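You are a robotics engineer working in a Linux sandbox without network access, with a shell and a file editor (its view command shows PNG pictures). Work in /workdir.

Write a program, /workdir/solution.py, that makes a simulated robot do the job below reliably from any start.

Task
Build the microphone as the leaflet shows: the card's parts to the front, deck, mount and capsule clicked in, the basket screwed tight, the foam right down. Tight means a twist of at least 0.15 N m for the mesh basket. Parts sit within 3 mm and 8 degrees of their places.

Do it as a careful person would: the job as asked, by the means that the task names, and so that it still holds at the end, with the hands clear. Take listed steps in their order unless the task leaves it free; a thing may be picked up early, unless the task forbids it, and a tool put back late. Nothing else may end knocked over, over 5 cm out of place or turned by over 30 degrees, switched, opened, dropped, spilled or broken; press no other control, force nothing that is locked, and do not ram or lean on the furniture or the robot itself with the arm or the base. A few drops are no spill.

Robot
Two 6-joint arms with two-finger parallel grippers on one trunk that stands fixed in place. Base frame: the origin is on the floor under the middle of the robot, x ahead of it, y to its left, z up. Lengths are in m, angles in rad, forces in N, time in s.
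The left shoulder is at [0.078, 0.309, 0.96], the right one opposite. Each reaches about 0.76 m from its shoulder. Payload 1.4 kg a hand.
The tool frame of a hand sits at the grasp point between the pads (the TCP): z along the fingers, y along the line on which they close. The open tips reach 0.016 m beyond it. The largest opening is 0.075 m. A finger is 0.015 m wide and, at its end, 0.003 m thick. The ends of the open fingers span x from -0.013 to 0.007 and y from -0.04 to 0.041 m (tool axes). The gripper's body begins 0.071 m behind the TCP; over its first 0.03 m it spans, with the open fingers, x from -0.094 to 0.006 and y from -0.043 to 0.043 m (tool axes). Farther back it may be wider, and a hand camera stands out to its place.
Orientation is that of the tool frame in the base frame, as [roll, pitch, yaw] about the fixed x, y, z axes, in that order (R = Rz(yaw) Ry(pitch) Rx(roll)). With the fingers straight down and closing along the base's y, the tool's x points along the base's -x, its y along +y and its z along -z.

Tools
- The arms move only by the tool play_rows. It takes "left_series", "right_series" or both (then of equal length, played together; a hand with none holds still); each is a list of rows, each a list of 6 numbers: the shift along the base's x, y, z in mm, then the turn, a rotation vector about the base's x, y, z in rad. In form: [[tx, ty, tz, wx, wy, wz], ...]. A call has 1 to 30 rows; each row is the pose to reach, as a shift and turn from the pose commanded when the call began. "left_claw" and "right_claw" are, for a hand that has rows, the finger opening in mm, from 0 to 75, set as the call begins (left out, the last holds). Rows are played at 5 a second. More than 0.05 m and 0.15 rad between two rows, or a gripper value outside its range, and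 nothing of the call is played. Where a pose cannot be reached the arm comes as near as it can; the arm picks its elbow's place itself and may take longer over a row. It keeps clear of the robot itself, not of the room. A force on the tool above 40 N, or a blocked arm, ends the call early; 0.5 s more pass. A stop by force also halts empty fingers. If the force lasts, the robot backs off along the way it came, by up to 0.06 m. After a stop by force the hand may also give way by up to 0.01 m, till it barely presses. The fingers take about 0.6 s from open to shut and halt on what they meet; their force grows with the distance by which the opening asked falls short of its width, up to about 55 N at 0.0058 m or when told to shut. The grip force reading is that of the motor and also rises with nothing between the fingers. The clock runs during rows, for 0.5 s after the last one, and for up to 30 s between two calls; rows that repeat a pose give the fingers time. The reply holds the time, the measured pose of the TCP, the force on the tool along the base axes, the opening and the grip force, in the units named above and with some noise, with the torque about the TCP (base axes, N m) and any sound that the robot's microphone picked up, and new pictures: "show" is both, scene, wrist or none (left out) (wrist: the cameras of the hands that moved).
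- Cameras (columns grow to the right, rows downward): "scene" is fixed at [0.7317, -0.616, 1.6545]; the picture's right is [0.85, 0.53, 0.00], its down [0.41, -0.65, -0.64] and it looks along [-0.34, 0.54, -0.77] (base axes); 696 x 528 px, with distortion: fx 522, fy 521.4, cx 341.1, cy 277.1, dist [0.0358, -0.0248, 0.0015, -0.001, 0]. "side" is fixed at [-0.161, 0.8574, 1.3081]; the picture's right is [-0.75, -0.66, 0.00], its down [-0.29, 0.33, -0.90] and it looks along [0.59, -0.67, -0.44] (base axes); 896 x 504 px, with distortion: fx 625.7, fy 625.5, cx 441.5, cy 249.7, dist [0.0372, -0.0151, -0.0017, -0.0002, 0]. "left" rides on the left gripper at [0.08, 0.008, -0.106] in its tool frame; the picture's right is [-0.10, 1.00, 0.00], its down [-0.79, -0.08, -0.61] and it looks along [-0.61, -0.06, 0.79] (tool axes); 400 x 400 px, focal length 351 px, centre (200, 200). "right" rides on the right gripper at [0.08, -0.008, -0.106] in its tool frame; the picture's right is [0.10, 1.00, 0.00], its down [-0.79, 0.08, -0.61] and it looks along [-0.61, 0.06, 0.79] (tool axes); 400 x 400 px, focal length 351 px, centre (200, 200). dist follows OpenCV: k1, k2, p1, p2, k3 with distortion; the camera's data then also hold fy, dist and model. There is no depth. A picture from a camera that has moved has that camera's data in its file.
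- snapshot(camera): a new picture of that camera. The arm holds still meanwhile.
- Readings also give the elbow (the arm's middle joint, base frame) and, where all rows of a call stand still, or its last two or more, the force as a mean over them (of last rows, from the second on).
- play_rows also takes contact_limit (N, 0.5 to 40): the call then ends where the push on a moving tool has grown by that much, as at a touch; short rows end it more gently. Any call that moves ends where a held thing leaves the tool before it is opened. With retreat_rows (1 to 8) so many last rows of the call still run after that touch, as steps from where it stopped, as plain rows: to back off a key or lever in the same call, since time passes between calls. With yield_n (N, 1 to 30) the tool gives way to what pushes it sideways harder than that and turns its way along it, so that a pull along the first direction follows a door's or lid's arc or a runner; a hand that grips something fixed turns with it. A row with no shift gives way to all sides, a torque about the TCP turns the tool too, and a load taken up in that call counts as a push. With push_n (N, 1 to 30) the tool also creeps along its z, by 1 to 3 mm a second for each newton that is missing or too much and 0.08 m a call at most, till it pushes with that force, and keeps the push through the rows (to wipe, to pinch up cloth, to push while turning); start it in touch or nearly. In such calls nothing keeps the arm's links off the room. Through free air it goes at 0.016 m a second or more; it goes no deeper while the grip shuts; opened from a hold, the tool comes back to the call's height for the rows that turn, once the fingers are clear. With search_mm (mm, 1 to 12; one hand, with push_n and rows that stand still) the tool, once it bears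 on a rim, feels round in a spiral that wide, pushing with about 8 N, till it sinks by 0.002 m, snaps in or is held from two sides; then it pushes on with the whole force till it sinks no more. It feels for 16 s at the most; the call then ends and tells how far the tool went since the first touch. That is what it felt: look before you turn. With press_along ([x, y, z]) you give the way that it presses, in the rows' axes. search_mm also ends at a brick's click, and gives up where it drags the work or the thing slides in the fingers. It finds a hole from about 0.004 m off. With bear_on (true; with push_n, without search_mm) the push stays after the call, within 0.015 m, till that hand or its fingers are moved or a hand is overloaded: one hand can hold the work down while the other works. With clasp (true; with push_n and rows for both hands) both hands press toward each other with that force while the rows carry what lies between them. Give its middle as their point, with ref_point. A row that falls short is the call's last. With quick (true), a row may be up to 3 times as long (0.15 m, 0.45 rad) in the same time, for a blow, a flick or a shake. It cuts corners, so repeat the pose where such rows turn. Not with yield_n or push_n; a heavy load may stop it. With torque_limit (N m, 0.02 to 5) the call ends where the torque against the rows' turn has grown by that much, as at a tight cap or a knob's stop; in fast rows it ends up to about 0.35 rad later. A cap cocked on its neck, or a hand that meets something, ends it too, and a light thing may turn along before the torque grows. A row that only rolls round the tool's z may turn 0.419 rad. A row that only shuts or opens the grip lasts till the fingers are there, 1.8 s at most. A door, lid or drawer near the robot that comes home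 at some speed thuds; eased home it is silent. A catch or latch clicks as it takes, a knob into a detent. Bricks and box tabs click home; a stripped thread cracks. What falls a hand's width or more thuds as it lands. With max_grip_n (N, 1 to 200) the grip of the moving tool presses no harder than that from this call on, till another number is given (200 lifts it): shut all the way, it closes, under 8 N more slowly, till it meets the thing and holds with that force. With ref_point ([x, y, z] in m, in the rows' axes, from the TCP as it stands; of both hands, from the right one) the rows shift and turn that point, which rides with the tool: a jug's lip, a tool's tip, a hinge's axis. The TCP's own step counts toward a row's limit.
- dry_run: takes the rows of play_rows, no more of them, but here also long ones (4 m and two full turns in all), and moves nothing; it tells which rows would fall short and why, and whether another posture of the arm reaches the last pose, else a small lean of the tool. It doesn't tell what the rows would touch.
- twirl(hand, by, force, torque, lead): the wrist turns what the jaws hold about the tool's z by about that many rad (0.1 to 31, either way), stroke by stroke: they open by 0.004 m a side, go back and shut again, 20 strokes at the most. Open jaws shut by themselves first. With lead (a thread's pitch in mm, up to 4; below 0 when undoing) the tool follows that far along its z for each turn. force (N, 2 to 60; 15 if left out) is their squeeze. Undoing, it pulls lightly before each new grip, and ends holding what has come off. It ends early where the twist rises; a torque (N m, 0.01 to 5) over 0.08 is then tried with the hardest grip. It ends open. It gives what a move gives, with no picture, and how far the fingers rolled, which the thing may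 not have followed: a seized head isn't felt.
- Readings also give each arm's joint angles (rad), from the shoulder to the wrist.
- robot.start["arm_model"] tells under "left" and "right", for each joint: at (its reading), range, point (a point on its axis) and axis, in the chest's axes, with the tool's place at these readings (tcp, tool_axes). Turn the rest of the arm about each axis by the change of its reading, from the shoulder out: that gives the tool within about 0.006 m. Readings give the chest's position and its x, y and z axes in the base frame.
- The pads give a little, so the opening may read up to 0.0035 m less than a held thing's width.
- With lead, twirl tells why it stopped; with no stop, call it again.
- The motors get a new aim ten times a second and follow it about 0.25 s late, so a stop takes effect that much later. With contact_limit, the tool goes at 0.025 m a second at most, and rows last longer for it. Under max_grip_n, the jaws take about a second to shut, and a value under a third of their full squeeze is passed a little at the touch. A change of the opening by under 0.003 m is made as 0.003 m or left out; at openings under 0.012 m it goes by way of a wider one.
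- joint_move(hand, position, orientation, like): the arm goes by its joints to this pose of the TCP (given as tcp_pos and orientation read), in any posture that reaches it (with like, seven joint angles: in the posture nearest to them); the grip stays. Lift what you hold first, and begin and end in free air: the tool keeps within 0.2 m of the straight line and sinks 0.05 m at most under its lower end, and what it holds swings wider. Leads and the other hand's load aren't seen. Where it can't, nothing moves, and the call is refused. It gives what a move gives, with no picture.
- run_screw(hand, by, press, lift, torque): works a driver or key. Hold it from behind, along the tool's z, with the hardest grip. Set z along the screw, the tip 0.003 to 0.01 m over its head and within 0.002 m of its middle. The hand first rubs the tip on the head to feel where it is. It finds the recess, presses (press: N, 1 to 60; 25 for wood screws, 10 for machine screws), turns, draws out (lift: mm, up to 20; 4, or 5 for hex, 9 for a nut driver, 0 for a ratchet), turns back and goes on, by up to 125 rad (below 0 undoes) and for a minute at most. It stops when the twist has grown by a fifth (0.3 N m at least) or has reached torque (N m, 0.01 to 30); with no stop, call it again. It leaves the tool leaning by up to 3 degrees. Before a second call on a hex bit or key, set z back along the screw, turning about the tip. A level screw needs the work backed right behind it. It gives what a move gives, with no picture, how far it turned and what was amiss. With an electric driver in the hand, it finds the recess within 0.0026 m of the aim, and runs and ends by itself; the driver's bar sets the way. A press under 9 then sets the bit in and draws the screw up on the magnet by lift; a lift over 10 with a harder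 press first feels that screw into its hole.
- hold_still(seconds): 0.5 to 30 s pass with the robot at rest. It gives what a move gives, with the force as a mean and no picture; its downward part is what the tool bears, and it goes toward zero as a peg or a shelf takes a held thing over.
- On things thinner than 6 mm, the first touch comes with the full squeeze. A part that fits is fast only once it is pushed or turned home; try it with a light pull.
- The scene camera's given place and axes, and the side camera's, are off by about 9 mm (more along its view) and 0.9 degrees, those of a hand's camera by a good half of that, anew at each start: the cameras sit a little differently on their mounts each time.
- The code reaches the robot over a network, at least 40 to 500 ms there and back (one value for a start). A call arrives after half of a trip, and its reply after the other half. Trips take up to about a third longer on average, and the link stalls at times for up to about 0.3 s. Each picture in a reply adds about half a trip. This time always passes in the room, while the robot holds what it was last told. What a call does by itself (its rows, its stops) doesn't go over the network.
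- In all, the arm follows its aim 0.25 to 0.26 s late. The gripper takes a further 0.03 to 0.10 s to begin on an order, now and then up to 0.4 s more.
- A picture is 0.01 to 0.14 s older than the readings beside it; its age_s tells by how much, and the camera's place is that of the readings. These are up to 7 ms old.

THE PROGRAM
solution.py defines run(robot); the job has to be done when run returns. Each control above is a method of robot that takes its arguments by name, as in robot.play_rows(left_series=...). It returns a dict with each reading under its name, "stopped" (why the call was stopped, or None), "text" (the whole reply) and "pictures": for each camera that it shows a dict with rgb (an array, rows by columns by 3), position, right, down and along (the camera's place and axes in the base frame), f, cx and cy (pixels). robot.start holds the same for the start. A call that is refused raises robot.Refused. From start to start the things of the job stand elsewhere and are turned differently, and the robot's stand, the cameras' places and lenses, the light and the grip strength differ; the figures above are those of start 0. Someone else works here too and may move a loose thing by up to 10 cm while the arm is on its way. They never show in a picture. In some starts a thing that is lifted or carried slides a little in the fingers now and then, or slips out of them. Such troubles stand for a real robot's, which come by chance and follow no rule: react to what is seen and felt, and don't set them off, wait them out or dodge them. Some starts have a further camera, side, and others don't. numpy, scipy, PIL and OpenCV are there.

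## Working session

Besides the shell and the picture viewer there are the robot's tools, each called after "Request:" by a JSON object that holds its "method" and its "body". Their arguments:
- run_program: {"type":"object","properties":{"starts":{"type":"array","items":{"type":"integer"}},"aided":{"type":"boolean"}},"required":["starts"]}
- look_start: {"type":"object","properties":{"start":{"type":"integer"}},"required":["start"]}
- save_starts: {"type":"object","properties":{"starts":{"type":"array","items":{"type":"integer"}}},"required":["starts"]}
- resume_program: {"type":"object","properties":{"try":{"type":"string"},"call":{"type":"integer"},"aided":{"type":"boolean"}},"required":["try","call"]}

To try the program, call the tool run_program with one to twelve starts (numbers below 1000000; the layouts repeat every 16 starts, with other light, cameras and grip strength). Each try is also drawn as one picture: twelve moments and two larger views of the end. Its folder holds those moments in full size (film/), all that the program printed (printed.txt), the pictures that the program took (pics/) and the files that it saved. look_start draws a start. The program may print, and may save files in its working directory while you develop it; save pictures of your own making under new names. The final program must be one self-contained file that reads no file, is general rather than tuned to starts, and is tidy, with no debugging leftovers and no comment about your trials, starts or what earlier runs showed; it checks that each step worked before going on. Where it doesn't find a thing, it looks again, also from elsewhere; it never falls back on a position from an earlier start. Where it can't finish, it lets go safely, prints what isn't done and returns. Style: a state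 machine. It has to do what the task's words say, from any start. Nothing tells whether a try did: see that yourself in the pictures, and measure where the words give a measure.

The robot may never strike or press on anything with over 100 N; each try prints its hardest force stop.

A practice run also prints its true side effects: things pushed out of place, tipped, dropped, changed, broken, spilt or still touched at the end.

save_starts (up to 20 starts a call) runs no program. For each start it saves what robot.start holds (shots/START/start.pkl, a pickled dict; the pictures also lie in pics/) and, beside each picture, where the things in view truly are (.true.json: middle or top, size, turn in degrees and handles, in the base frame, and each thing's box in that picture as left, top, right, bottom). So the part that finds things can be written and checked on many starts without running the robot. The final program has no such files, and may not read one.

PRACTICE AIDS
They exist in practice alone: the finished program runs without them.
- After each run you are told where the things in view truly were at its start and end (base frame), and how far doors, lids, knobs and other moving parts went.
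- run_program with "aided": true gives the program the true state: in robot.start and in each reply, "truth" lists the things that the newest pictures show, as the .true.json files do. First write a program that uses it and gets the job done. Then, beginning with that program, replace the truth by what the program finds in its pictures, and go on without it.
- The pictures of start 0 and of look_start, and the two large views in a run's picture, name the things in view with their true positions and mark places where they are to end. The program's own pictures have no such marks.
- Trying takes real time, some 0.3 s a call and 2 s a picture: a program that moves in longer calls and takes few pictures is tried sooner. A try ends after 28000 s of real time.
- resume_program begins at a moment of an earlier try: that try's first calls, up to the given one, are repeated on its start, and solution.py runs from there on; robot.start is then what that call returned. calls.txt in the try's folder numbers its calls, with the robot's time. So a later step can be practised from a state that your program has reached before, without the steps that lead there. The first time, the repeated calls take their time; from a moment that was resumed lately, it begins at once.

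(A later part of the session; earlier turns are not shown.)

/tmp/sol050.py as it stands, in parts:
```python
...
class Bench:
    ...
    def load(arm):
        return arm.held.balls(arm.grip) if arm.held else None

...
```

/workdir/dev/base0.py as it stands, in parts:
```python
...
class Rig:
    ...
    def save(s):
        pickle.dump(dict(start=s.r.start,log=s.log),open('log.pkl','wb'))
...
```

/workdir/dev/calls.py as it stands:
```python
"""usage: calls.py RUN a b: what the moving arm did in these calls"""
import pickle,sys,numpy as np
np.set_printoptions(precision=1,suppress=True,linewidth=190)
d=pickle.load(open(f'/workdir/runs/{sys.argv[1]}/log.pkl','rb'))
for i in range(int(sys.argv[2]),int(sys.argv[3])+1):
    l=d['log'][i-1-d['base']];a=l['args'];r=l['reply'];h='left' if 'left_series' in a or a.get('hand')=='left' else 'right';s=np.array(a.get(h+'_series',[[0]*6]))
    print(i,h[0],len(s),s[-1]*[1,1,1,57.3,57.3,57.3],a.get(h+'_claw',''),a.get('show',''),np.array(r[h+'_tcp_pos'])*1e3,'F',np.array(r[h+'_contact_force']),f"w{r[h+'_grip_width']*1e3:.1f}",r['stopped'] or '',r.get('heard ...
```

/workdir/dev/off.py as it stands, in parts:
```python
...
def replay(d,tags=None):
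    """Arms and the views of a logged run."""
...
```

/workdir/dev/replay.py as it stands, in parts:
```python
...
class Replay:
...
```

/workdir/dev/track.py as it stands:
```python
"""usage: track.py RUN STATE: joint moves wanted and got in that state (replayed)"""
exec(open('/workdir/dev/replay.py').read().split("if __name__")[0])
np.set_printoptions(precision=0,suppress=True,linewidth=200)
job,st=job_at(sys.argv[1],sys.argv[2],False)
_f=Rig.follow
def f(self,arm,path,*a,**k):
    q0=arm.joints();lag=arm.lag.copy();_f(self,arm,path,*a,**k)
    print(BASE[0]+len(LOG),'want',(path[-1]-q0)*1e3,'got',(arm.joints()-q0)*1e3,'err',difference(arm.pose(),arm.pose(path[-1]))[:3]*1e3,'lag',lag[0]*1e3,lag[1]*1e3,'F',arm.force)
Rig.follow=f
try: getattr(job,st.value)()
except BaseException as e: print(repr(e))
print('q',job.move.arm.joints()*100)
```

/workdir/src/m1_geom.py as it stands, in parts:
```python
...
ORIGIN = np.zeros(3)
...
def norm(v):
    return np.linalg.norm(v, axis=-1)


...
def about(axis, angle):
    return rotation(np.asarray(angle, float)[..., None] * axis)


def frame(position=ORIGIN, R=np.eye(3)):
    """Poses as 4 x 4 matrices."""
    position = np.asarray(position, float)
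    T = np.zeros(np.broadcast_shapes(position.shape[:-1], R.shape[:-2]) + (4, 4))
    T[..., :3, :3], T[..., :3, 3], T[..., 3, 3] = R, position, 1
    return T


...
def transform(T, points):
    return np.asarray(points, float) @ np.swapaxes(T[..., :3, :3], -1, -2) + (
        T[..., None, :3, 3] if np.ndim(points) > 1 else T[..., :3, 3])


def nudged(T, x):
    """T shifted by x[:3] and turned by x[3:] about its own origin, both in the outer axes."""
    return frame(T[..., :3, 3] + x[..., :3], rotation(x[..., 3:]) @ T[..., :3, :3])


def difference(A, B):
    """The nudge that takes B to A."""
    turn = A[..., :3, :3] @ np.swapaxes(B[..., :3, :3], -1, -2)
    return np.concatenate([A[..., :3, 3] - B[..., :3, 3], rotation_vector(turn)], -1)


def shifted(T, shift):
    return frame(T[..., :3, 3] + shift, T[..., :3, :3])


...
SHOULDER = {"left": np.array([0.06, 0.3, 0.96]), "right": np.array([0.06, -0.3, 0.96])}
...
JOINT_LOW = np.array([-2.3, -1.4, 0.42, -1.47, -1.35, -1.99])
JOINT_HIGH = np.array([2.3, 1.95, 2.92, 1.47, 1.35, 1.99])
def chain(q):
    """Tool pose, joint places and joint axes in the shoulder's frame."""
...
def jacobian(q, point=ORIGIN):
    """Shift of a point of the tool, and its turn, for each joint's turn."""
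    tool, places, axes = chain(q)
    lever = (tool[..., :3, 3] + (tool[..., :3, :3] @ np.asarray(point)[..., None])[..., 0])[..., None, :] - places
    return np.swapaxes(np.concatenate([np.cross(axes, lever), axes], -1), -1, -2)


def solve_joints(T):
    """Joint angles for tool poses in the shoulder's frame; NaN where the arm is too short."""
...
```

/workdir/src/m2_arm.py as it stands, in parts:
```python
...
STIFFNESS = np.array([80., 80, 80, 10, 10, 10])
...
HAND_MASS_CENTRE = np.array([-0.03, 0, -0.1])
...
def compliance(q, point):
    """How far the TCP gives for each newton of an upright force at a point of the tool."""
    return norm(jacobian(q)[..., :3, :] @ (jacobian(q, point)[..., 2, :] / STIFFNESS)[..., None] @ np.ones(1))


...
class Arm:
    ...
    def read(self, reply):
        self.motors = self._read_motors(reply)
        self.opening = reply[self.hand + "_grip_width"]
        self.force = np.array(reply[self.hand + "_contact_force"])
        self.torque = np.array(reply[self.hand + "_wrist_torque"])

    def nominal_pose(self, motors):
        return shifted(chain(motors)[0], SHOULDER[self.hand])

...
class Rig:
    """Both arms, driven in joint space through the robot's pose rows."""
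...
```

```bash
cd /workdir && export OMP_NUM_THREADS=1; cat > dev/give.py <<'EOF'
"""usage: give.py RUN...: command-minus-measured distance at the end of burdened calls vs the compliance"""
exec(open('/workdir/dev/replay.py').read().split("if __name__")[0])
import re
for run in sys.argv[1:]:
    d=pickle.load(open(f'/workdir/runs/{run}/log.pkl','rb'))
    rig=Rig(Replay(run));out=[]
    cmd={h:a.nominal_pose(a.motors) for h,a in rig.arms.items()}
    for i,l in enumerate(d['log'][:200]):
        r=l['reply']
        for h,a in rig.arms.items():
            a.read(r)
            if h+'_series' in l['args']:
                cmd[h]=nudged(cmd[h],np.array(l['args'][h+'_series'][-1])/[1e3,1e3,1e3,1,1,1])
                dist=norm(cmd[h][:3,3]-a.nominal_pose(a.motors)[:3,3])
                if dist>0.06 and abs(a.opening-0.037)<0.002: out.append(f"{i+1}:{dist*1e3:.0f}/{compliance(a.motors,ORIGIN)*1e4:.0f}{'!' if r['stopped'] else ''}")
                if r['stopped']: cmd[h]=a.nominal_pose(a.motors)
            if l['name']=='joint_move' and l['args']['hand']==h:
                ro,pi,ya=l['args']['orientation'];cmd[h]=frame(l['args']['position'],about(Z,ya)@about(Y,pi)@about(X,ro))
    print(run,' '.join(out))
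EOF
python3 dev/give.py 051_start81 051_start80 051_start72 051_start78 051_start82 051_start83 050_start71 050_start70 050_start69 050_start75 049_start71 049_start65 049_start66; grep -n "weight" src/m6_parts.py
```

```text
051_start81 81:76/51 82:135/66! 85:124/76! 87:149/62! 90:81/59 91:71/61 92:73/60 93:73/60 94:72/61 95:67/61 116:91/59 117:70/54 118:66/55 119:68/55 120:69/55 121:69/55 122:67/55
051_start80 
051_start72 
051_start78 
051_start82 74:67/47
051_start83 85:74/50 86:61/42
050_start71 52:78/59 53:84/64 54:82/67 55:81/68 56:84/67 57:85/67 58:85/67 59:81/68
050_start70 
050_start69 48:68/50 49:62/43 86:85/51 87:71/53 88:69/54 89:68/54 90:68/54 91:70/53 92:67/55
050_start75 51:61/51 52:69/48 53:65/48 54:63/48
049_start71 52:68/60 53:171/73! 56:61/57 57:68/57 58:79/64 59:80/65 60:79/65 61:79/65 62:80/64 63:78/65 85:67/59 86:178/68! 89:95/70 90:88/71 91:86/71 92:86/71 93:86/71 94:86/72
049_start65 55:82/61 56:78/62 57:73/62
049_start66 
68:        self.points, self.weights = points / 1e3, ~inside / (~inside).sum() - inside / inside.sum()
111:                 click=0, weight=0, nests=(), leans=(), mark=None, ends=None):
115:        self.squeeze, self.click, self.weight = squeeze, click, weight
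165:                from_above(36.8, ACROSS_WIDTH, 98, 24), [standing], [standing], squeeze=55, weight=13.3)
```

```bash
cd /workdir && export OMP_NUM_THREADS=1; cat > dev/give2.py <<'EOF'
"""usage: give2.py RUN hand a b: commanded and measured joints"""
exec(open('/workdir/dev/replay.py').read().split("if __name__")[0])
np.set_printoptions(precision=0,suppress=True,linewidth=200)
run,h,A,B=sys.argv[1],sys.argv[2],int(sys.argv[3]),int(sys.argv[4])
d=pickle.load(open(f'/workdir/runs/{run}/log.pkl','rb'))
rig=Rig(Replay(run));a=rig.arms[h]
cmd=a.nominal_pose(a.motors)
print('low',JOINT_LOW*1e3,'high',JOINT_HIGH*1e3)
for i,l in enumerate(d['log'][:B]):
    r=l['reply'];a.read(r)
    if h+'_series' in l['args']:
        rows=nudged(cmd,np.array(l['args'][h+'_series'])/[1e3,1e3,1e3,1,1,1]);cmd=rows[-1]
        if i+1>=A:
            qc=solve_joints(shifted(rows,-SHOULDER[h]))
            print(i+1,'cmd',qc[-1]*1e3,'meas',a.motors*1e3,'diff',(qc[-1]-a.motors)*1e3,'expected',jacobian(a.motors)[2]*13.3/STIFFNESS*1e3,'t',r['clock'])
            if r['stopped']: print(qc*1e3);print(r['text'][:900])
        if r['stopped']: cmd=a.nominal_pose(a.motors)
    if l['name']=='joint_move' and l['args']['hand']==h:
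        ro,pi,ya=l['args']['orientation'];cmd=frame(l['args']['position'],about(Z,ya)@about(Y,pi)@about(X,ro))
EOF
python3 dev/give2.py 051_start81 left 81 87
```

```text
low [-2300. -1400.   420. -1470. -1350. -1990.] high [2300. 1950. 2920. 1470. 1350. 1990.]
81 cmd [-356.  786.  856. 1236. 1033. 1452.] meas [-355.  866.  927. 1234.  895. 1452.] diff [ -0. -80. -71.   2. 138.   0.] expected [ -0. -79. -45. -25. 135.   1.] t 248.9
82 cmd [-575.  431. 1137.  562.  205.  440.] meas [-578.  571. 1206.  759.  215.  422.] diff [   3. -140.  -69. -197.  -10.   18.] expected [  -0.  -83.  -59. -138.   20.    4.] t 254.4
[[-375.  759.  903. 1187.  982. 1404.]
 [-383.  745.  912. 1163.  951. 1366.]
 [-393.  727.  923. 1133.  913. 1320.]
 [-404.  707.  935. 1099.  871. 1268.]
 [-417.  685.  949. 1061.  823. 1209.]
 [-431.  661.  964. 1019.  770. 1146.]
 [-446.  635.  980.  973.  714. 1078.]
 [-462.  607.  997.  925.  654. 1006.]
 [-478.  578. 1014.  873.  592.  930.]
 [-496.  548. 1033.  820.  527.  852.]
 [-514.  516. 1052.  764.  461.  771.]
 [-532.  484. 1072.  707.  394.  688.]
 [-551.  452. 1092.  650.  326.  603.]
 [-570.  419. 1112.  591.  258.  517.]
 [-588.  413. 1149.  543.  185.  424.]
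 [-588.  413. 1149.  543.  185.  424.]
 [-588.  413. 1149.  543.  185.  424.]
 [-575.  431. 1137.  562.  205.  440.]
 [-575.  431. 1137.  562.  205.  440.]]
clock: 254.4
left_tcp_pos: [0.4846, 0.0018, 0.9704]
left_orientation: [3.051, 0.632, 2.045]
left_contact_force: [1.0, -1.6, -9.6]
left_wrist_torque: [-0.37, -0.2, -0.04]
left_grip_width: 0.0369
left_gripper_force: 48.8
left_joint angles: [0.578, 0.571, 0.0, 1.206, 0.759, 1.356, -0.422]
left_elbow: [0.196, 0.2109, 1.1821]
right_tcp_pos: [0.2382, -0.3773, 0.9987]
right_orientation: [3.117, 0.072, 3.107]
right_contact_force: [0.5, -0.2, -0.2]
right_wrist_torque: [0.01, -0.04, -0.01]
right_grip_width: 0.0751
right_gripper_force: 0.1
right_joint angles: [-0.375, -0.19, 0.0, 1.913, 1.36, 1.524, -0.34]
right_elbow: [0.032, -0.289, 1.2189]
left joints allow a turn about the tool's z of: [1.571, -2.443]
chest position: [0.0004, 0.0, 0.9601]
chest axes: [[1.0, 0.0, -0.0002], [0.0, 1.0, 0.0], [0.0002, 0.0, 1.0]]
stops so far: 1
stopped in row 19 (left hand): the arm was blocked; the commanded pose 
85 cmd [-712.  361. 1689.  -13. -533. -526.] meas [-714.  480. 1744.  175. -454. -527.] diff [   2. -119.  -55. -188.  -80.    1.] expected [  -0.  -80.  -60. -173.  -52.   -4.] t 263.0
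[[-586.  541. 1203.  720.  200.  395.]
 [-594.  512. 1200.  681.  186.  369.]
 [-597.  501. 1218.  655.  149.  317.]
 [-600.  487. 1239.  624.  104.  253.]
 [-604.  470. 1265.  586.   52.  178.]
 [-608.  452. 1293.  545.   -6.   95.]
 [-613.  433. 1323.  500.  -68.    5.]
 [-617.  412. 1355.  452. -133.  -90.]
 [-622.  391. 1388.  403. -200. -189.]
 [-636.  383. 1431.  341. -252. -241.]
 [-651.  376. 1475.  280. -302. -290.]
 [-665.  370. 1518.  220. -350. -337.]
 [-678.  364. 1558.  163. -396. -383.]
 [-691.  358. 1596.  111. -438. -425.]
 [-702.  353. 1630.   64. -475. -463.]
 [-711.  349. 1659.   24. -508. -495.]
 [-719.  345. 1683.   -9. -534. -522.]
 [-725.  343. 1700.  -32. -553. -541.]
 [-725.  343. 1700.  -32. -553. -541.]
 [-725.  343. 1700.  -32. -553. -541.]
 [-712.  361. 1689.  -13. -533. -526.]
 [-712.  361. 1689.  -13. -533. -526.]]
clock: 263.0
left_tcp_pos: [0.4748, 0.0109, 0.8954]
left_orientation: [-3.049, 0.843, -3.107]
left_contact_force: [0.9, -0.4, -1.9]
left_wrist_torque: [-0.21, 0.28, -0.01]
left_grip_width: 0.0369
left_gripper_force: 49.7
left_joint angles: [0.714, 0.48, 0.0, 1.744, 0.175, 2.025, 0.527]
left_elbow: [0.1671, 0.2071, 1.194]
right_tcp_pos: [0.2382, -0.3771, 0.9986]
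right_orientation: [3.117, 0.072, 3.109]
right_contact_force: [0.9, 0.5, -0.5]
right_wrist_torque: [0.01, -0.01, 0.0]
right_grip_width: 0.0751
right_gripper_force: 0.0
right_joint angles: [-0.374, -0.19, 0.0, 1.913, 1.36, 1.524, -0.34]
right_elbow: [0.032, -0.289, 1.2189]
left joints allow a turn about the tool's z of: [2.618, -1.571]
chest position: [0.0003, 0.0, 0.9601]
chest axes: [[1.0, 0.0, -0.0001], [0.0, 1.0, 0.0], [0.0001, 0.0, 1.0]]
stops so far: 2
stopped in row 22 (left hand): the arm was blocked; the commanded pose is 
87 cmd [-710.  311. 1289.  510. -508. -525.] meas [-710.  458. 1395.  697. -418. -527.] diff [  -0. -147. -106. -186.  -91.    2.] expected [  -0.  -78.  -58. -132.  -52.    1.] t 270.6
[[-709.  448. 1720.  136. -465. -523.]
 [-704.  416. 1697.   98. -477. -519.]
 [-700.  384. 1673.   59. -488. -515.]
 [-700.  381. 1660.   75. -488. -515.]
 [-699.  377. 1644.   94. -488. -514.]
 [-699.  372. 1626.  116. -488. -514.]
 [-699.  367. 1605.  141. -488. -514.]
 [-699.  362. 1583.  168. -487. -514.]
 [-699.  356. 1559.  197. -487. -514.]
 [-698.  350. 1535.  227. -487. -514.]
 [-698.  344. 1509.  258. -487. -513.]
 [-698.  338. 1483.  289. -487. -513.]
 [-698.  332. 1457.  321. -487. -513.]
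 [-698.  326. 1432.  352. -487. -513.]
 [-697.  321. 1408.  382. -486. -513.]
 [-697.  315. 1384.  411. -486. -512.]
 [-697.  310. 1362.  438. -486. -512.]
 [-697.  306. 1342.  463. -486. -512.]
 [-697.  302. 1324.  485. -486. -512.]
 [-696.  298. 1308.  504. -486. -512.]
 [-696.  295. 1295.  520. -486. -512.]
 [-696.  293. 1286.  532. -486. -512.]
 [-696.  293. 1286.  532. -486. -512.]
 [-696.  293. 1286.  532. -486. -512.]
 [-710.  311. 1289.  510. -508. -525.]
 [-710.  311. 1289.  510. -508. -525.]]
clock: 270.6
left_tcp_pos: [0.461, 0.0176, 0.9697]
left_orientation: [3.127, 0.709, 3.082]
left_contact_force: [-0.2, -0.5, -9.3]
left_wrist_torque: [-0.19, -0.24, 0.0]
left_grip_width: 0.0369
left_gripper_force: 49.3
left_joint angles: [0.71, 0.459, 0.0, 1.395, 0.696, 1.988, 0.527]
left_elbow: [0.164, 0.211, 1.197]
right_tcp_pos: [0.2381, -0.3771, 0.9985]
right_orientation: [3.117, 0.072, 3.109]
right_contact_force: [0.0, 0.4, -0.5]
right_wrist_torque: [-0.01, 0.02, -0.01]
right_grip_width: 0.0751
right_gripper_force: 0.1
right_joint angles: [-0.374, -0.19, 0.0, 1.913, 1.36, 1.524, -0.34]
right_elbow: [0.032, -0.289, 1.2189]
left joints allow a turn about the tool's z of: [2.618, -1.571]
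chest position: [0.0004, 0.0, 0.9601]
chest axes: [[1.0, 0.0, -0.0002], [0.0, 1.0, 0.0], [0.0002, 0.0, 1.0]]
stops so far: 3
stopped in row 26 (left hand): the arm was blocked; the commanded pose is now
```

```bash
cd /workdir && export OMP_NUM_THREADS=1; cat > dev/give.py <<'EOF'
"""usage: give.py RUN...: command-minus-measured distance and angle at the end of strained calls"""
exec(open('/workdir/dev/replay.py').read().split("if __name__")[0])
import re
allok=[]
for run in sys.argv[1:]:
    run=os.path.basename(run)
    try: d=pickle.load(open(f'/workdir/runs/{run}/log.pkl','rb'))
    except Exception: continue
    if d.get('base'): continue
    rig=Rig(Replay(run));out=[]
    cmd={h:a.nominal_pose(a.motors) for h,a in rig.arms.items()}
    for i,l in enumerate(d['log']):
        r=l['reply']
        for h,a in rig.arms.items():
            if h+'_series' in l['args']:
                a.read(r)
                cmd[h]=nudged(cmd[h],np.array(l['args'][h+'_series'][-1])/[1e3,1e3,1e3,1,1,1])
                e=difference(cmd[h],a.nominal_pose(a.motors))
                if r['stopped'] and 'blocked' in r['stopped']:
                    J=jacobian(a.motors);x=J@(J[2]*13.3/STIFFNESS)
                    print(run,i+1,'BLOCKED rows',len(l['args'][h+'_series']),r['stopped'][:20],f"w{a.opening*1e3:.0f} seen {norm(e[:3])*1e3:.0f} {norm(e[3:])*1e3:.0f} expected {norm(x[:3])*1e3:.0f} {norm(x[3:])*1e3:.0f}")
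                elif not r['stopped']: allok.append((norm(e[:3])*1e3,norm(e[3:])*1e3,run,i+1,a.opening*1e3))
                if r['stopped']: cmd[h]=a.nominal_pose(a.motors)
            if l['name']=='joint_move' and l['args']['hand']==h:
                ro,pi,ya=l['args']['orientation'];cmd[h]=frame(l['args']['position'],about(Z,ya)@about(Y,pi)@about(X,ro))
for key in (0,1):
    print([f"{x[0]:.0f}/{x[1]:.0f} {x[2]}:{x[3]} w{x[4]:.0f}" for x in sorted(allok,key=lambda x:-x[key])[:14]])
EOF
python3 dev/give.py runs/04[5-9]* runs/05*
```

```text
048_start71 54 BLOCKED rows 30 stopped in row 30 (r w37 seen 170 573 expected 99 321
049_start71 53 BLOCKED rows 30 stopped in row 30 (r w37 seen 171 513 expected 98 300
049_start71 86 BLOCKED rows 30 stopped in row 30 (r w37 seen 178 554 expected 90 284
051_start81 82 BLOCKED rows 19 stopped in row 19 (l w37 seen 135 410 expected 88 282
051_start81 85 BLOCKED rows 22 stopped in row 22 (l w37 seen 124 370 expected 102 319
051_start81 87 BLOCKED rows 26 stopped in row 26 (l w37 seen 149 448 expected 83 273
['112/355 045_start55:50 w37', '103/281 048_start76:45 w37', '102/281 045_start60:46 w37', '95/283 049_start71:89 w37', '93/292 045_start55:51 w37', '91/267 051_start81:116 w37', '88/271 049_start71:90 w37', '86/262 049_start71:93 w37', '86/236 048_start65:50 w37', '86/261 049_start71:92 w37', '86/260 049_start71:91 w37', '86/267 049_start71:94 w37', '85/267 050_start71:58 w37', '85/268 050_start71:57 w37']
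['112/355 045_start55:50 w37', '93/292 045_start55:51 w37', '95/283 049_start71:89 w37', '103/281 048_start76:45 w37', '85/281 045_start55:52 w37', '102/281 045_start60:46 w37', '82/278 050_start71:54 w37', '81/272 045_start55:56 w37', '88/271 049_start71:90 w37', '81/271 050_start71:55 w37', '81/270 050_start71:59 w37', '85/268 050_start71:57 w37', '85/267 050_start71:58 w37', '91/267 051_start81:116 w37']
```

```bash
cd /workdir && export OMP_NUM_THREADS=1; python3 dev/give2.py 045_start55 right 49 53 | grep -v "^\[\| \[ *-\?[0-9]*\. .*\]$" | cut -c1-250;  python3 dev/give2.py 045_start55 left 49 53 | cut -c1-250; python3 dev/give2.py 051_start81 left 90 93 | cut -c1-250; python3 dev/give2.py 049_start71 right 89 91 | cut -c1-250; python3 - <<'EOF'
import pickle
d=pickle.load(open('/workdir/runs/051_start81/log.pkl','rb'))
for i in (81,82,86,87): print(d['log'][i]['reply']['text'].split('chest axes')[1][60:], d['log'][i]['reply']['clock'])
EOF
cat dev/t40.py | head -20; grep -n "def pulse\|def push\|def press" -A22 src/mc_fitter.py | head -70
```

```text
49 cmd [  288.   912.   618.  1162.  -997. -1286.] meas [  287.   984.   669.  1223.  -864. -1286.] diff [   1.  -72.  -51.  -61. -133.    0.] expected [   0.  -85.  -49.  -59. -127.   -3.] t 168.8
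50 cmd [ 819.  400. 1299.  399.  625.  339.] meas [ 810.  531. 1328.  574.  510.  333.] diff [   9. -131.  -29. -175.  115.    6.] expected [   0.  -83.  -61. -154.   69.   -8.] t 176.4
51 cmd [ 687.  421. 1587.  220.  715.  655.] meas [ 687.  515. 1632.  361.  623.  658.] diff [  -1.  -94.  -45. -140.   92.   -3.] expected [   0.  -79.  -57. -140.   80.   -1.] t 180.2
52 cmd [ 687.  444. 1624.  161.  715.  655.] meas [ 689.  516. 1667.  312.  625.  654.] diff [  -2.  -72.  -43. -151.   90.    0.] expected [   0.  -79.  -57. -143.   80.   -0.] t 182.7
53 cmd [ 682.  453. 1611.  178.  706.  666.] meas [ 683.  516. 1666.  312.  623.  665.] diff [  -1.  -63.  -55. -134.   83.    1.] expected [   0.  -79.  -57. -143.   80.    0.] t 184.6
low [-2300. -1400.   420. -1470. -1350. -1990.] high [2300. 1950. 2920. 1470. 1350. 1990.]
low [-2300. -1400.   420. -1470. -1350. -1990.] high [2300. 1950. 2920. 1470. 1350. 1990.]
90 cmd [ -825.   716.  1045.   841.  -923. -1225.] meas [ -825.   791.  1108.   908.  -792. -1227.] diff [  -0.  -75.  -63.  -67. -131.    2.] expected [  -0.  -83.  -51.  -77. -112.   -5.] t 277.6
91 cmd [ -826.   727.  1095.   782.  -923. -1226.] meas [ -826.   799.  1126.   866.  -794. -1229.] diff [   0.  -72.  -31.  -84. -130.    3.] expected [  -0.  -83.  -52.  -82. -112.   -6.] t 280.1
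92 cmd [ -820.   738.  1077.   797.  -910. -1229.] meas [ -819.   808.  1128.   865.  -793. -1229.] diff [  -1.  -70.  -50.  -68. -117.    1.] expected [  -0.  -83.  -52.  -80. -112.   -5.] t 281.8
93 cmd [ -820.   737.  1079.   795.  -910. -1229.] meas [ -819.   808.  1128.   862.  -793. -1229.] diff [  -1.  -71.  -49.  -67. -117.   -0.] expected [  -0.  -83.  -52.  -80. -112.   -5.] t 283.6
low [-2300. -1400.   420. -1470. -1350. -1990.] high [2300. 1950. 2920. 1470. 1350. 1990.]
89 cmd [ 582.  469. 1442.  312.  365.  395.] meas [ 583.  561. 1492.  450.  323.  396.] diff [  -1.  -92.  -50. -138.   42.   -1.] expected [   0.  -82.  -59. -145.   39.   -0.] t 241.4
90 cmd [ 583.  487. 1485.  252.  365.  395.] meas [ 581.  562. 1530.  400.  323.  396.] diff [   2.  -75.  -45. -148.   42.   -1.] expected [   0.  -82.  -59. -148.   39.    0.] t 243.5
91 cmd [ 581.  496. 1473.  266.  363.  401.] meas [ 582.  562. 1531.  401.  323.  405.] diff [  -1.  -66.  -57. -135.   39.   -4.] expected [   0.  -82.  -59. -148.   39.    0.] t 245.1

stops so far: 1
stopped in row 19 (left hand): the arm was blocked; the commanded pose is now the measured one 254.4

stops so far: 1 255.4

stops so far: 3
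stopped in row 26 (left hand): the arm was blocked; the commanded pose is now the measured one 270.6

stops so far: 3 271.5
import sys
exec(open('/workdir/dev/replay.py').read())
np.set_printoptions(precision=0)
_f=Rig.follow
a,b=int(sys.argv[3]),int(sys.argv[4])
def f(self,arm,path,push=None,free=True,**k):
    q0=arm.joints();lag=arm.lag.copy();r=_f(self,arm,path,push,free,**k);n=BASE[0]+len(LOG)
    if a<=n<=b: print(n,len(path),'want',(path[-1]-q0)*1e3,'got',(arm.joints()-q0)*1e3,'lag',np.where(path[-1]>q0,lag[0],lag[1])*1e3,'tcp',difference(arm.pose(),arm.pose(path[-1]))[:3]*1e3)
    if n==a: print('q',np.degrees(arm.joints()))
    if n>=b: raise Diverged()
    return r
Rig.follow=f
play(*job_at(sys.argv[1],sys.argv[2]))
8:def pushing(forces, lever):
9-    """Wrenches at the TCP for downward forces that act at the end of a lever from it."""
10-    down = -Z * np.asarray(forces, float)[..., None]
11-    return np.concatenate(np.broadcast_arrays(down, np.cross(lever, down)), -1)
12-
13-
14-class Fitter:
15-    """Puts parts into the microphone with one hand, while the other hand's camera watches."""
16-
17-    def __init__(self, hands):
18-        self.hands, self.bench, self.rig = hands, hands.bench, hands.rig
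19-
20-    @staticmethod
21-    def height(arm):
22-        """How far the held part is above its home."""
23-        return (inverse(arm.held.home()) @ arm.pose() @ arm.grip)[2, 3]
24-
25-    @staticmethod
26-    def tool_for(arm, rise):
27-        """The tool's pose that has the held part so far above its home."""
28-        return arm.held.home() @ frame(Z * rise) @ inverse(arm.grip)
29-
30-    @staticmethod
--
103:    def press(self, arm, force):
104-        """Push the held part straight down for a moment."""
105-        forces = force * np.array([0.3, 0.55, 0.75, 0.9, 1, 1, 1, 0.7, 0.35, 0])
106-        self.rig.follow(arm, [arm.joints()] * len(forces), pushing(forces, arm.pose()[:3, :3] @ arm.grip[:3, 3]))
107-
108-    def click(self, arm, part, topmost):
109-        """Grip a part and push it ever harder, till all the clips up to the topmost part have caught."""
110-        for force in CLICK_FORCES[CLICK_FORCES >= part.click]:
111-            if self.bench.open_clips(topmost) > 0:
112-                self.rig.grip(arm, 0, max(part.squeeze, 2 * force))
113-                self.press(arm, force)
114-
115:    def push_home(self, arm):
116-        """Push the held part to its seat."""
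117-        part = arm.held
118-        self.lower(arm, 0.002 if part.click else part.engaged)
119-        self.press(arm, 6 if part.click else 3)
120-        if part.click:
121-            self.click(arm, part, part)
122-
123-    def insert(self, arm, through):
124-        """Bring the held part into its guides, and with through right down to its seat. Ends with it let go."""
125-        part = arm.held
126-        low = 0.0 if through else part.engaged
127-        self.hover(arm, low)
128-        if not self.enter(arm, part.mouths[0]):
129-            raise Trouble(f"the {part.name} does not go in")
130-        for mouth in part.mouths[1:]:
131-            self.lower(arm, mouth + 0.006)
132-            if mouth < part.engaged:
133-                self.align(arm, mouth)
134-                self.sink(arm, part.engaged)
135-            elif not self.enter(arm, mouth):
136-                self.sink(arm, mouth - 0.002)
137-        if through and part.click:
```

```bash
cd /workdir && export OMP_NUM_THREADS=1; python3 dev/track.py 051_start81 0031_take | cut -c1-250;  python3 dev/gaps.py 051_start81 0031_take 32 43; python3 dev/track.py 051_start72 0145_take | cut -c1-250; python3 dev/gaps.py 051_start72 0145_take 148 158
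```

```text
32 want [ -712.  -817.   883.    -2.  -365. -1402.] got [ -714.  -830.   883.   -21.  -367. -1404.] err [ 4. -2.  2.] lag [10. 23. 16. 16. 20. 24.] [ 9. 33. 16. 18. 18. 21.] F [-2. -0.  0.]
35 want [ -800.  1111. -1193.    35.   501.   965.] got [ -800.  1109. -1199.    38.   501.   967.] err [ 0. -0.  2.] lag [11. 24. 15. 25. 21. 14.] [11. 16. 23. 28. 21. 15.] F [-6.  2. -2.]
39 want [ -16.   -7.  143. -136.    1.  -11.] got [ -16.   15.  148. -143.   -0.  -14.] err [ -1.   1. -12.] lag [11. 25. 15. 23. 21. 13.] [11. 16. 19. 28. 21. 15.] F [ 9. -5.  1.]
40 want [ -2. -21.   0.   0.   0.  -4.] got [-4. -1.  1. -0. -0. -3.] err [ -2.  -0. -10.] lag [11. 18. 11. 23. 21. 13.] [12. 16. 19. 23. 21. 12.] F [ 8. -3.  0.]
41 want [  0. -21.   0.   0.  -5.   0.] got [-0. -2.  4. -3. -5. -0.] err [ -1.   1. -10.] lag [11. 18. 11. 23. 21. 13.] [10. 23. 19. 23. 21. 13.] F [-4.  1. -2.]
43 want [  21.   28. -207.  191.    1.   24.] got [  19.   26. -222.  197.    0.   21.] err [ 1. -1.  5.] lag [11. 18. 11. 23. 21. 13.] [10. 30. 19. 23. 21. 13.] F [ 4. -1.  2.]
Trouble('the fingers do not get round the foot')
q [-43.  95.  66. 147.  52. 137.]
tool [489.2  42.1 883.8] z [-12.3 -48.5 -86.6] y [ 96.9 -24.7   0.1] part [487.9  36.8 833.4]
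33 play_ [ 234.3  379.3 1001.5] [ 1.1  0.4 -0.2] 55 gap194.8 furn11 [-93.   51.2 -50.    0. ] own355.5
34 play_ [492.2  53.4 934.2] [-7.4  3.2 -2.1] 55 gap132.7 furn2 [  6.8 -30.1  16.2   0. ] own24.6
35 play_ [492.8  54.5 934.3] [-6.3  1.8 -2.2] 55 gap132.3 furn2 [  6.8 -30.1  16.2   0. ] own25.1
36 play_ [492.9  54.6 934.4] [-8.9  2.6 -3. ] 55 gap132.2 furn2 [  6.8 -30.1  16.2   0. ] own25.1
37 play_ [493.   54.6 934.4] [-7.9  3.  -2.6] 55 gap132.3 furn2 [  6.8 -30.1  16.2   0. ] own25.1
38 joint [493.   54.8 934.1] [-2.2  0.6  0. ] 55 gap132.0 furn2 [  6.8 -30.1  16.2   0. ] own25.0
39 play_ [490.4  47.5 889.9] [ 8.6 -4.6  1. ] 55 gap100.1 furn2 [  6.8 -30.1  16.2   0. ] own8.6
40 play_ [489.1  45.9 890. ] [ 8.  -3.4  0.3] 55 gap101.5 furn2 [  6.8 -30.1  16.2   0. ] own7.7
41 play_ [489.3  46.6 889.6] [-3.5  1.4 -2.2] 55 gap100.6 furn2 [  6.8 -30.1  16.2   0. ] own7.7
42 play_ [489.3  46.5 889.7] [-3.1  1.3 -2.2] 55 gap100.7 furn2 [  6.8 -30.1  16.2   0. ] own7.8
43 play_ [492.9  54.9 933.5] [ 3.7 -0.8  2. ] 55 gap131.6 furn2 [  6.8 -30.1  16.2   0. ] own24.6
147 want [ -119.  1028. -1374.   411.    39.   229.] got [ -119.  1020. -1388.   423.    37.   229.] err [0. 1. 8.] lag [15. 17. 20. 26. 23. 15.] [13. 21. 21. 38. 21. 17.] F [4. 1. 2.]
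150 want [ -8.  54. -26. -21.   2.   1.] got [-11.  48. -27. -28.   3.  -1.] err [ 3. -1.  3.] lag [15. 23. 20. 19. 23. 15.] [13. 21. 14. 38. 20. 17.] F [-0. -1.  1.]
151 want [ 0.  0. 19. -9. -7.  0.] got [ -0.   0.  24. -13.  -7.   1.] err [ 0. -0. -1.] lag [15. 27. 20. 19. 22. 15.] [11. 21. 14. 33. 20. 17.] F [-4. -2. -0.]
152 want [ 0. -2.  0.  0.  0.  0.] got [-1.  3. -1.  4. -0. -0.] err [-1. -1. -3.] lag [15. 27. 16. 19. 22. 15.] [11. 21. 14. 30. 20. 17.] F [8. 4. 2.]
153 want [  0.   0. -11.   6.  -5.   0.] got [-1. -3.  2. -3. -7. -1.] err [-0. -0. -2.] lag [15. 27. 16. 19. 22. 15.] [11. 24. 14. 30. 20. 17.] F [-4. -3. -2.]
154 want [ 0. -4.  0.  0.  0.  4.] got [-1.  3. 11.  4. -0.  0.] err [-3. -2. -7.] lag [15. 27. 16. 25. 22. 15.] [11. 24. 21. 30. 19. 17.] F [9. 4. 2.]
156 want [  0.   0. -26.   8.   0.   7.] got [  0.  -5. -43.  12.   0.   5.] err [3. 2. 7.] lag [15. 27. 16. 25. 22. 18.] [11. 30. 21. 30. 19. 17.] F [2. 2. 2.]
158 want [  12.   -7. -143.  154.    4.   12.] got [  14.  -12. -133.  150.   10.   16.] err [-1. -0. -0.] lag [15. 27. 16. 22. 22. 19.] [11. 30. 14. 30. 19. 17.] F [-8. -4. -3.]
Trouble('the fingers do not get round the tube')
q [ 47. 102.  59. 119.  34.  65.]
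tool [569.7 -89.9 838.5] z [ 44.  -16.1 -88.3] y [23.6 97.  -6. ] part [568.  -91.4 807.1]
149 play_ [556.9 -85.7 891.7] [4.5 2.6 3. ] 53 gap47.6 furn7 [-7.  29.  16.2  0. ] own25.8
150 play_ [567.4 -87.8 875.9] [-0.5 -0.7  0.7] 53 gap28.8 furn7 [-7.  29.  16.2  0. ] own11.1
151 play_ [565.2 -87.9 869.2] [-4.2 -2.4 -0.5] 53 gap23.6 furn7 [-7.  29.  16.2  0. ] own5.7
152 play_ [564.4 -88.7 867.7] [8.1 4.3 1.7] 53 gap22.7 furn7 [-7.  29.  16.2  0. ] own4.3
153 play_ [564.6 -88.  868.4] [-3.8 -3.  -2.1] 53 gap23.3 furn7 [-7.  29.  16.2  0. ] own5.4
154 play_ [561.5 -89.8 863.5] [9.3 4.5 1.5] 53 gap21.4 furn7 [-7.  29.  16.2  0. ] own1.4
155 joint [560.5 -90.4 861.7] [2.9 2.1 0.7] 53 gap21.0 furn7 [-7.  29.  16.2  0. ] own0.9
156 play_ [567.9 -86.2 878. ] [1.7 1.9 1.8] 53 gap30.9 furn7 [-0.1 26.5 16.2  0. ] own12.5
157 play_ [567.8 -86.3 877.9] [1.3 0.2 2.1] 53 gap30.8 furn7 [-0.1 26.5 16.2  0. ] own12.4
158 play_ [558.2 -83.4 916.8] [-8.1 -3.7 -2.9] 53 gap69.1 furn7 [ 6.8 29.  16.2  0. ] own50.3
```

```bash
cd /workdir && export OMP_NUM_THREADS=1; cat > dev/fric.py <<'EOF'
"""usage: fric.py RUN...: regression of the joints' lag on direction and gravity lever"""
exec(open('/workdir/dev/replay.py').read().split("if __name__")[0])
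np.set_printoptions(precision=1,suppress=True,linewidth=200)
rows=[]
for k,run in enumerate(sys.argv[1:]):
    run=os.path.basename(run)
    d=pickle.load(open(f'/workdir/runs/{run}/log.pkl','rb'))
    rig=Rig(Replay(run))
    cmd={h:a.nominal_pose(a.motors) for h,a in rig.arms.items()}
    for i,l in enumerate(d['log']):
        r=l['reply']
        for hi,(h,a) in enumerate(rig.arms.items()):
            before=a.motors;a.read(r)
            if h+'_series' in l['args']:
                P=nudged(cmd[h],np.array(l['args'][h+'_series'])/[1e3,1e3,1e3,1,1,1]);cmd[h]=P[-1]
                if r['stopped']: cmd[h]=a.nominal_pose(a.motors);continue
                if len(P)<4: continue
                q=solve_joints(shifted(P,-SHOULDER[h]))
                if np.abs(q[-2]-q[-3]).max()>1e-4 or np.abs(q[-1]-q[-2]).max()<1e-3 or np.abs(q[-1]-a.motors).max()>0.04: continue
                way=np.sign(q[-2]-q[-1])*(np.abs(q[-2]-q[-1])>0.002)
                tool,places,axes=chain(a.motors)
                load=(axes*np.cross(transform(tool,HAND_MASS_CENTRE)-places,-Z)).sum(-1)
                for j in range(6):
                    moved=(a.motors[j]-before[j])*way[j]
                    if way[j] and moved>0.004: rows.append((2*k+hi,j,way[j],(q[-2,j]-a.motors[j])*way[j]*1e3,load[j],moved*1e3,(q[-2,j]-q[max(len(q)-6,0),j])*way[j]*1e3,a.motors[2],len(P),a.opening))
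            if l['name']=='joint_move' and l['args']['hand']==h:
                ro,pi,ya=l['args']['orientation'];cmd[h]=frame(l['args']['position'],about(Z,ya)@about(Y,pi)@about(X,ro))
rows=np.array(rows);np.save('/tmp/fric.npy',rows)
for j in range(6):
    for w in (1,-1):
        R=rows[(rows[:,1]==j)&(rows[:,2]==w)]
        ids=np.unique(R[:,0]);A=np.c_[R[:,:1]==ids,R[:,4]-R[:,4].mean(),np.minimum(R[:,6],40)/40,R[:,5]<30]
        x=np.linalg.lstsq(A,R[:,3],rcond=None)[0];res=R[:,3]-A@x
        print(j+1,w,len(R),'load',np.percentile(R[:,4],[5,50,95])*100,'mean',R[:,3].mean().round(1),'sd',R[:,3].std().round(1),'-> ',res.std().round(1),'slope/m %.0f speed %.1f small %.1f'%tuple(x[-3:]),'by arm',x[:-3])
EOF
python3 dev/fric.py runs/051*
```

```text
1 1 389 load [0. 0. 0.] mean 10.5 sd 2.2 ->  1.9 slope/m -0 speed -0.4 small -0.4 by arm [10.5 11.1 12.1  8.9 11.6 11.5 13.8 11.2 11.4  9.6  9.5 10.3]
1 -1 371 load [0. 0. 0.] mean 10.3 sd 2.1 ->  1.8 slope/m 0 speed -0.5 small -0.0 by arm [ 8.4 10.7 10.3 10.2  7.7  9.2 12.2 10.3 10.5  9.1 10.5 11.7]
2 1 777 load [27.  38.9 51.3] mean 30.9 sd 14.9 ->  13.2 slope/m 58 speed -1.8 small 5.0 by arm [29.  30.7 19.9 34.5 19.1 31.4 20.4 21.5 30.6 23.3 25.1 33.2]
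2 -1 502 load [19.5 35.7 47.8] mean 22.9 sd 16.2 ->  13.2 slope/m 50 speed -12.0 small -12.8 by arm [35.3 28.8 42.1 24.2 36.6 35.7 39.7 37.9 22.  39.1 34.3 36.5]
3 1 646 load [22.5 27.7 32.1] mean 18.2 sd 10.0 ->  9.0 slope/m 26 speed 2.8 small 3.9 by arm [14.5 17.8 10.3 21.8 14.4 15.8  7.8 11.7 18.3 13.2 15.3 13.8]
3 -1 576 load [24.2 27.7 32.7] mean 13.2 sd 15.3 ->  13.1 slope/m 40 speed -2.8 small -11.4 by arm [29.4 17.  27.6 14.5 21.9 15.6 23.8 25.1 14.4 29.5 27.1 13.1]
4 1 553 load [-0.7  2.4  8.4] mean 24.9 sd 8.5 ->  7.3 slope/m 5 speed 0.1 small 2.3 by arm [19.7 27.3 20.4 28.4 21.8 26.2 23.7 19.2 29.8 19.3 18.6 19.3]
4 -1 700 load [-0.1  4.  11.6] mean 22.9 sd 10.1 ->  8.4 slope/m 151 speed -0.2 small 0.3 by arm [19.2 24.8 24.1 22.5 27.5 24.3 28.1 18.8 19.6 19.5 23.9 20.1]
5 1 580 load [-2.8 -0.1  0.8] mean 21.1 sd 4.2 ->  3.7 slope/m 64 speed 4.7 small 0.4 by arm [21.2 19.9 16.7 19.5 18.1 20.2 20.8 17.2 18.9 17.8 14.7 18.1]
5 -1 399 load [-1.7  0.3  2.6] mean 19.6 sd 3.1 ->  2.4 slope/m 4 speed 2.3 small 0.5 by arm [19.9 17.7 17.  18.4 18.  21.8 20.7 17.5 17.6 18.2 14.8 17.7]
6 1 770 load [-0.2 -0.   0.1] mean 19.6 sd 4.5 ->  2.8 slope/m 188 speed 8.0 small 2.6 by arm [11.7 15.8 15.2 14.2 11.3 12.8 11.1 14.1 15.7 11.7  8.  15. ]
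6 -1 609 load [-0.1  0.   0.6] mean 17.7 sd 3.6 ->  2.9 slope/m -54 speed 4.2 small 1.2 by arm [14.2 16.6 16.2 15.1 12.3 14.8 13.3 15.7 17.3 13.9 12.5 17.5]
```

```bash
cd /workdir && export OMP_NUM_THREADS=1; sed -n '/^69[0-9] /,/^735 /p' runs/051_start81/trace.txt | cut -c1-200 | head -30; python3 dev/calls.py 051_start81 694 730 | cut -c1-150; sed -n 150,270p src/mc_fitter.py
```

```text
696     stroke 19.0 True 6 5 9 7 6 4 6 4 7 8 5 10 8 11 13 13 17 19 17 21 24 21 25 18 30 29 30 31 40 deck0
699 CHECK basket t1638
699 TROUBLE there is no free route
699 RECOVER basket t1638
701 LOCATE basket t1645
701 CHOOSE basket t1645
701 CHECK basket t1645
701 TROUBLE there is no free route
701 RECOVER basket t1645
703 LOCATE basket t1651
703 CHOOSE basket t1651
703 CHECK basket t1651
703 TROUBLE there is no free route
703 RECOVER basket t1651
705 LOCATE basket t1658
705 CHOOSE basket t1658
705 CHECK basket t1658
705 TROUBLE there is no free route
705 RECOVER basket t1658
707 LOCATE basket t1665
707 CHOOSE basket t1665
707 CHECK basket t1665
707 TROUBLE there is no free route
707 RECOVER basket t1665
709 LOCATE basket t1672
709 CHOOSE basket t1672
709 CHECK basket t1672
709 TROUBLE there is no free route
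709 RECOVER basket t1672
711 LOCATE basket t1679
694 l 7 [ 0.6 -0.1  0.1 -0.2  0.1 -2.3]   [483.3 -13.5 952.6] F [ 4.2 -2.2 14.6] w43.7  
695 l 4 [ 17.9 -17.8  52.4  -6.7  -7.3   1.9]   [482.5 -14.  955.3] F [-7.8  5.4  1. ] w43.7  
696 l 3 [0. 0. 0. 0. 0. 0.] 59.0  [482.7 -14.1 955.5] F [-3.4  0.7 -1.1] w58.7  
697 l 1 [0. 0. 0. 0. 0. 0.]   [482.8 -13.9 955.9] F [ 1.5 -0.6  0.5] w58.7  
698 l 10 [-1.9 -2.8  5.3 -1.7 -0.  29.5]   [480.5 -17.  952.4] F [ 6.1 -3.2  1.2] w58.7  
699 l 10 [-7.2  5.6 30.4  0.6  0.7 -0.3]   [472.9 -10.8 989.9] F [ 1.1 -1.3  0.6] w58.7  
700 l 4 [-0.8  0.6 -1.3  0.1  0.2  0. ]   [472.9 -10.7 989.8] F [ 0.8 -1.2  0.8] w58.7  
701 r 4 [0.3 0.4 0.4 0.1 0.1 0.1]   [ 237.2 -375.4  998.1] F [0.1 0.6 0.2] w74.9  
702 l 4 [-0.1  0.1 -0.1  0.   0.   0. ]   [472.8 -10.7 989.7] F [-0.4 -0.6  0.4] w58.7  
703 r 4 [-0.  -0.  -0.   0.1 -0.  -0. ]   [ 237.2 -375.4  998.1] F [ 0.7 -0.8  0.7] w74.9  
704 l 4 [-0.1 -0.  -0.1  0.   0.  -0. ]   [472.8 -10.7 989.6] F [-0.6 -1.   0.3] w58.7  
705 r 4 [0. 0. 0. 0. 0. 0.]   [ 237.2 -375.4  998.1] F [ 0.7 -1.   0. ] w74.9  
706 l 4 [-0.   0.  -0.1  0.   0.   0. ]   [472.7 -10.7 989.6] F [ 1.1 -0.6  0.6] w58.7  
707 r 4 [0. 0. 0. 0. 0. 0.]   [ 237.2 -375.4  998.1] F [-0.2  0.1  0.5] w74.9  
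708 l 4 [-0.1 -0.   0.   0.   0.  -0. ]   [472.7 -10.7 989.5] F [ 0.7 -1.2  0.8] w58.7  
709 r 4 [0. 0. 0. 0. 0. 0.]   [ 237.2 -375.4  998.1] F [-0.6  0.4 -0.2] w74.9  
710 l 4 [ 0.  -0.  -0.1  0.   0.  -0. ]   [472.7 -10.7 989.5] F [ 0.1 -0.6  0.1] w58.7  
711 r 4 [0. 0. 0. 0. 0. 0.]   [ 237.2 -375.4  998.1] F [0.3 1.2 0. ] w74.9  
712 l 4 [0. 0. 0. 0. 0. 0.]   [472.6 -10.6 989.4] F [-0.5 -1.2  0.9] w58.7  
713 r 4 [0. 0. 0. 0. 0. 0.]   [ 237.2 -375.4  998.1] F [ 0.5 -0.1  0.3] w74.9  
714 l 4 [-0.1  0.1 -0.1  0.   0.   0. ]   [472.6 -10.6 989.4] F [0.  0.5 0.5] w58.7  
715 r 4 [0. 0. 0. 0. 0. 0.]   [ 237.2 -375.4  998.1] F [0. 0. 0.] w74.9  
716 l 4 [ 0.1 -0.  -0.  -0.  -0.   0. ]   [472.6 -10.7 989.4] F [ 3.  -2.5  1.3] w58.7  
717 r 4 [0. 0. 0. 0. 0. 0.]   [ 237.2 -375.4  998.1] F [ 0.2  0.3 -0.4] w74.9  
718 l 4 [-0.1 -0.   0.   0.   0.  -0. ]   [472.4 -10.7 989.1] F [ 2.5 -1.6  0.3] w58.7  
719 r 4 [ 0.  -0.  -0.1  0.   0.   0. ]   [ 237.2 -375.4  998. ] F [-0.4 -0.5  0.8] w74.9  
720 l 4 [-0.2  0.  -0.4  0.   0.1 -0. ]   [472.3 -10.6 988.9] F [ 2.3 -2.   1.1] w58.7  
721 r 4 [0. 0. 0. 0. 0. 0.]   [ 237.2 -375.4  998. ] F [0.4 0.3 0.2] w74.9  
722 l 4 [ 0.   0.  -0.2  0.   0.   0. ]   [472.3 -10.7 988.8] F [ 5.6 -3.7  3. ] w58.7  
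723 r 4 [0. 0. 0. 0. 0. 0.]   [ 237.2 -375.4  998. ] F [-0.2 -0.4 -0.9] w74.9  
724 l 1 [0. 0. 0. 0. 0. 0.]   [472.1 -10.6 988.6] F [ 4.2 -3.1  3.2] w58.7  
725 l 30 [-218.2  398.5   15.8    9.4   14.8   36.2]   [ 253.7  382.  1005.3] F [4.4 0.  4. ] w58.7  
726 l 4 [-5.5 -6.5 -6.2 -2.3  2.1  0.3]   [ 250.   383.  1002.2] F [0.  0.8 2.4] w58.7  
727 l 1 [0. 0. 0. 0. 0. 0.] 75.0  [ 249.9  383.1 1002. ] F [ 1.3 -0.1  1.6] w74.7  
728 r 1 [0. 0. 0. 0. 0. 0.]   [ 237.2 -375.3  998. ] F [ 0.1  0.  -0.5] w74.9  
729 r 28 [169.5 365.9 -17.5   1.8 -36.5 -11.5]   [407.8  -6.1 982.7] F [2.  1.7 2.3] w74.9  
730 r 1 [0. 0. 0. 0. 0. 0.]  wrist [407.7  -6.2 982.6] F [1.3 1.3 1.3] w74.9  
        part.pose = part.likest(part.pose, part.home())

    def tamp(self, part):
        """Press a part down by its top, with the fingertips."""
        arm, tool = Chooser(self.bench, part).tamping()
        self.hands.get_ready(arm, TAMPING_OPENING)
        self.hands.reach(arm, shifted(tool, Z * 0.03))
        self.rig.glide(arm, shifted(tool, Z * 0.004))
        self.rig.settle(arm, shifted(tool, Z * 0.003), Z * FINGER_TIP, 0.001)
        force = 2
        while force < 11 and (drop := tool[2, 3] - arm.pose()[2, 3]) < part.rise() + 0.003:
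            push = pushing(force, tool[:3, :3] @ [TIP_HALF, 0, FINGER_TIP])
            self.rig.follow(arm, [arm.joints_for(shifted(tool, -Z * (drop + 0.002)))], push)
            force += 2 * (tool[2, 3] - arm.pose()[2, 3] < drop + 0.002)
        self.rig.relax(arm)
        self.rig.glide(arm, shifted(tool, Z * 0.02))


# ----------------------------------------------------------------------------- screwing the basket down

FREE_TWIST, RISING_TWIST, TIGHT_TWIST = 0.008, 0.01, 0.028
FREE_TURN, LONGEST_TURN, MOST_STROKES = 17.8, 32, 45


class Screwer:
    """Turns the basket stroke by stroke. The soft joints fall short of a turn in proportion to the twist."""

    def __init__(self, fitter, basket):
        self.fitter, self.hands, self.bench, self.rig = fitter, fitter.hands, fitter.bench, fitter.rig
        self.basket, self.width = basket, basket.holds.widths[0]
        self.turned, self.shortfalls = 0.0, [FREE_TWIST] * 3

    def excess(self):
        """How much more the last step fell short than one on the free thread."""
        return self.shortfalls[-1] - min(np.median(self.shortfalls), 2 * FREE_TWIST)

    def is_near_seat(self):
        return self.turned > FREE_TURN or self.excess() > RISING_TWIST

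    def twist(self, arm, first, last, push):
        """Turn the hand slowly clockwise round the basket's axis, from wherever the basket has drawn it."""
        def turn(angles):
            return frame(axis) @ turned(Z, -angles) @ frame(-axis) @ arm.pose()

        axis = self.basket.pose[:3, 3]
        rows = 3 + int(np.abs(arm.joints_for(turn(last)) - arm.joints())[:5].max() / 0.025)
        tools = turn(np.linspace(first, last, rows + 1)[1:])
        self.rig.follow(arm, arm.joints_for(tools), pushing(push, axis - tools[:, :3, 3]))

    def stroke(self, arm, length):
        """Grip the basket, turn it by up to so much and let go. Returns whether it has become tight.

        A deck that jumps out of its clip turns along; it is turned back, and mostly catches again as the fingers open.
        """
        careful, clips, behind, tight = self.is_near_seat(), self.rig.clips(), 0.0, False
        step, squeeze, push = (0.04, 25, 12) if careful else (2 * STROKE_STEP, 14, 8)
        self.rig.grip(arm, 0, squeeze)
        if abs(arm.opening - self.width) > 0.005:
            raise Trouble("the fingers missed the basket")
        for _ in range(int(length / step + 0.01)):
            before = arm.pose()
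            self.twist(arm, behind, behind + step, push)
            went = difference(before, arm.pose())[5]
            if self.rig.clips() < clips:
                self.twist(arm, 0, step / 2 - went - FREE_TWIST, push)
                break
            self.turned, behind = self.turned + went, behind + step - went
            self.shortfalls.append(behind)
            tight = careful and self.excess() >= TIGHT_TWIST
            if tight or careful != self.is_near_seat():
                break
        self.rig.relax(arm)
        self.rig.grip(arm, self.width + STROKE_OPENING, rows=3)
        return tight

    def refasten(self, arm, tool):
        """Press the deck back into its clip, with the fingers reaching down past the basket to its ring."""
        deck = self.basket.base
        low = shifted(tool, Z * (deck.pose[2, 3] + 0.008 - transform(tool, [TIP_HALF, 0, FINGER_TIP])[2]))
        self.rig.glide(arm, low, 0.005)
        self.rig.settle(arm, low, Z * 0.01, 0.0007)
        arm.grip = inverse(arm.pose()) @ deck.pose
        self.fitter.click(arm, deck, self.basket)
        self.rig.relax(arm)
        self.rig.grip(arm, self.width + STROKE_OPENING, rows=3)
        self.rig.glide(arm, tool, 0.005)
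        if self.bench.open_clips(self.basket) > 0:
            raise Trouble("the deck does not go back into its clip")

    def swing(self, arm, tools, goal):
        """Move the open hand along a stroke to the pose with that number."""
        path = arm.joints_for(tools)
        here = travel(arm.joints(), path).argmin()
        self.rig.follow(arm, path[np.linspace(here, goal, abs(here - goal) + 1).round().astype(int)])

    def tighten(self):
        """Screw the basket down until the twist shows it to be tight."""
        basket = self.basket
        arm, holds = Chooser(self.bench, basket).screwing_stroke()
        if arm is None:
            raise Trouble("no hand can turn the basket")
        middle, tight = len(holds) // 2, False
        self.hands.get_ready(arm, self.width + LOOKING_OPENING)
        self.hands.reach(arm, backed_off(shifted(holds[middle], basket.pose[:3, 3]), STANDOFF))
        self.fitter.measure(basket, arm)
        tools = shifted(holds, basket.pose[:3, 3])
        self.rig.glide(arm, tools[middle])
        for _ in range(MOST_STROKES):
            if self.bench.open_clips(basket) > 0:
                self.swing(arm, tools, middle)
                self.refasten(arm, tools[middle])
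            if tight or self.turned > LONGEST_TURN:
                break
            self.swing(arm, tools, 0)
            self.rig.settle(arm, tools[0], tolerance=0.0007, tries=3)
            tight = self.stroke(arm, (len(tools) - 1) * STROKE_STEP)
        self.swing(arm, tools, middle)
        self.hands.withdraw(arm)
        if not tight:
            self.turned = 0.0
            raise Trouble("the basket does not get tight")
```

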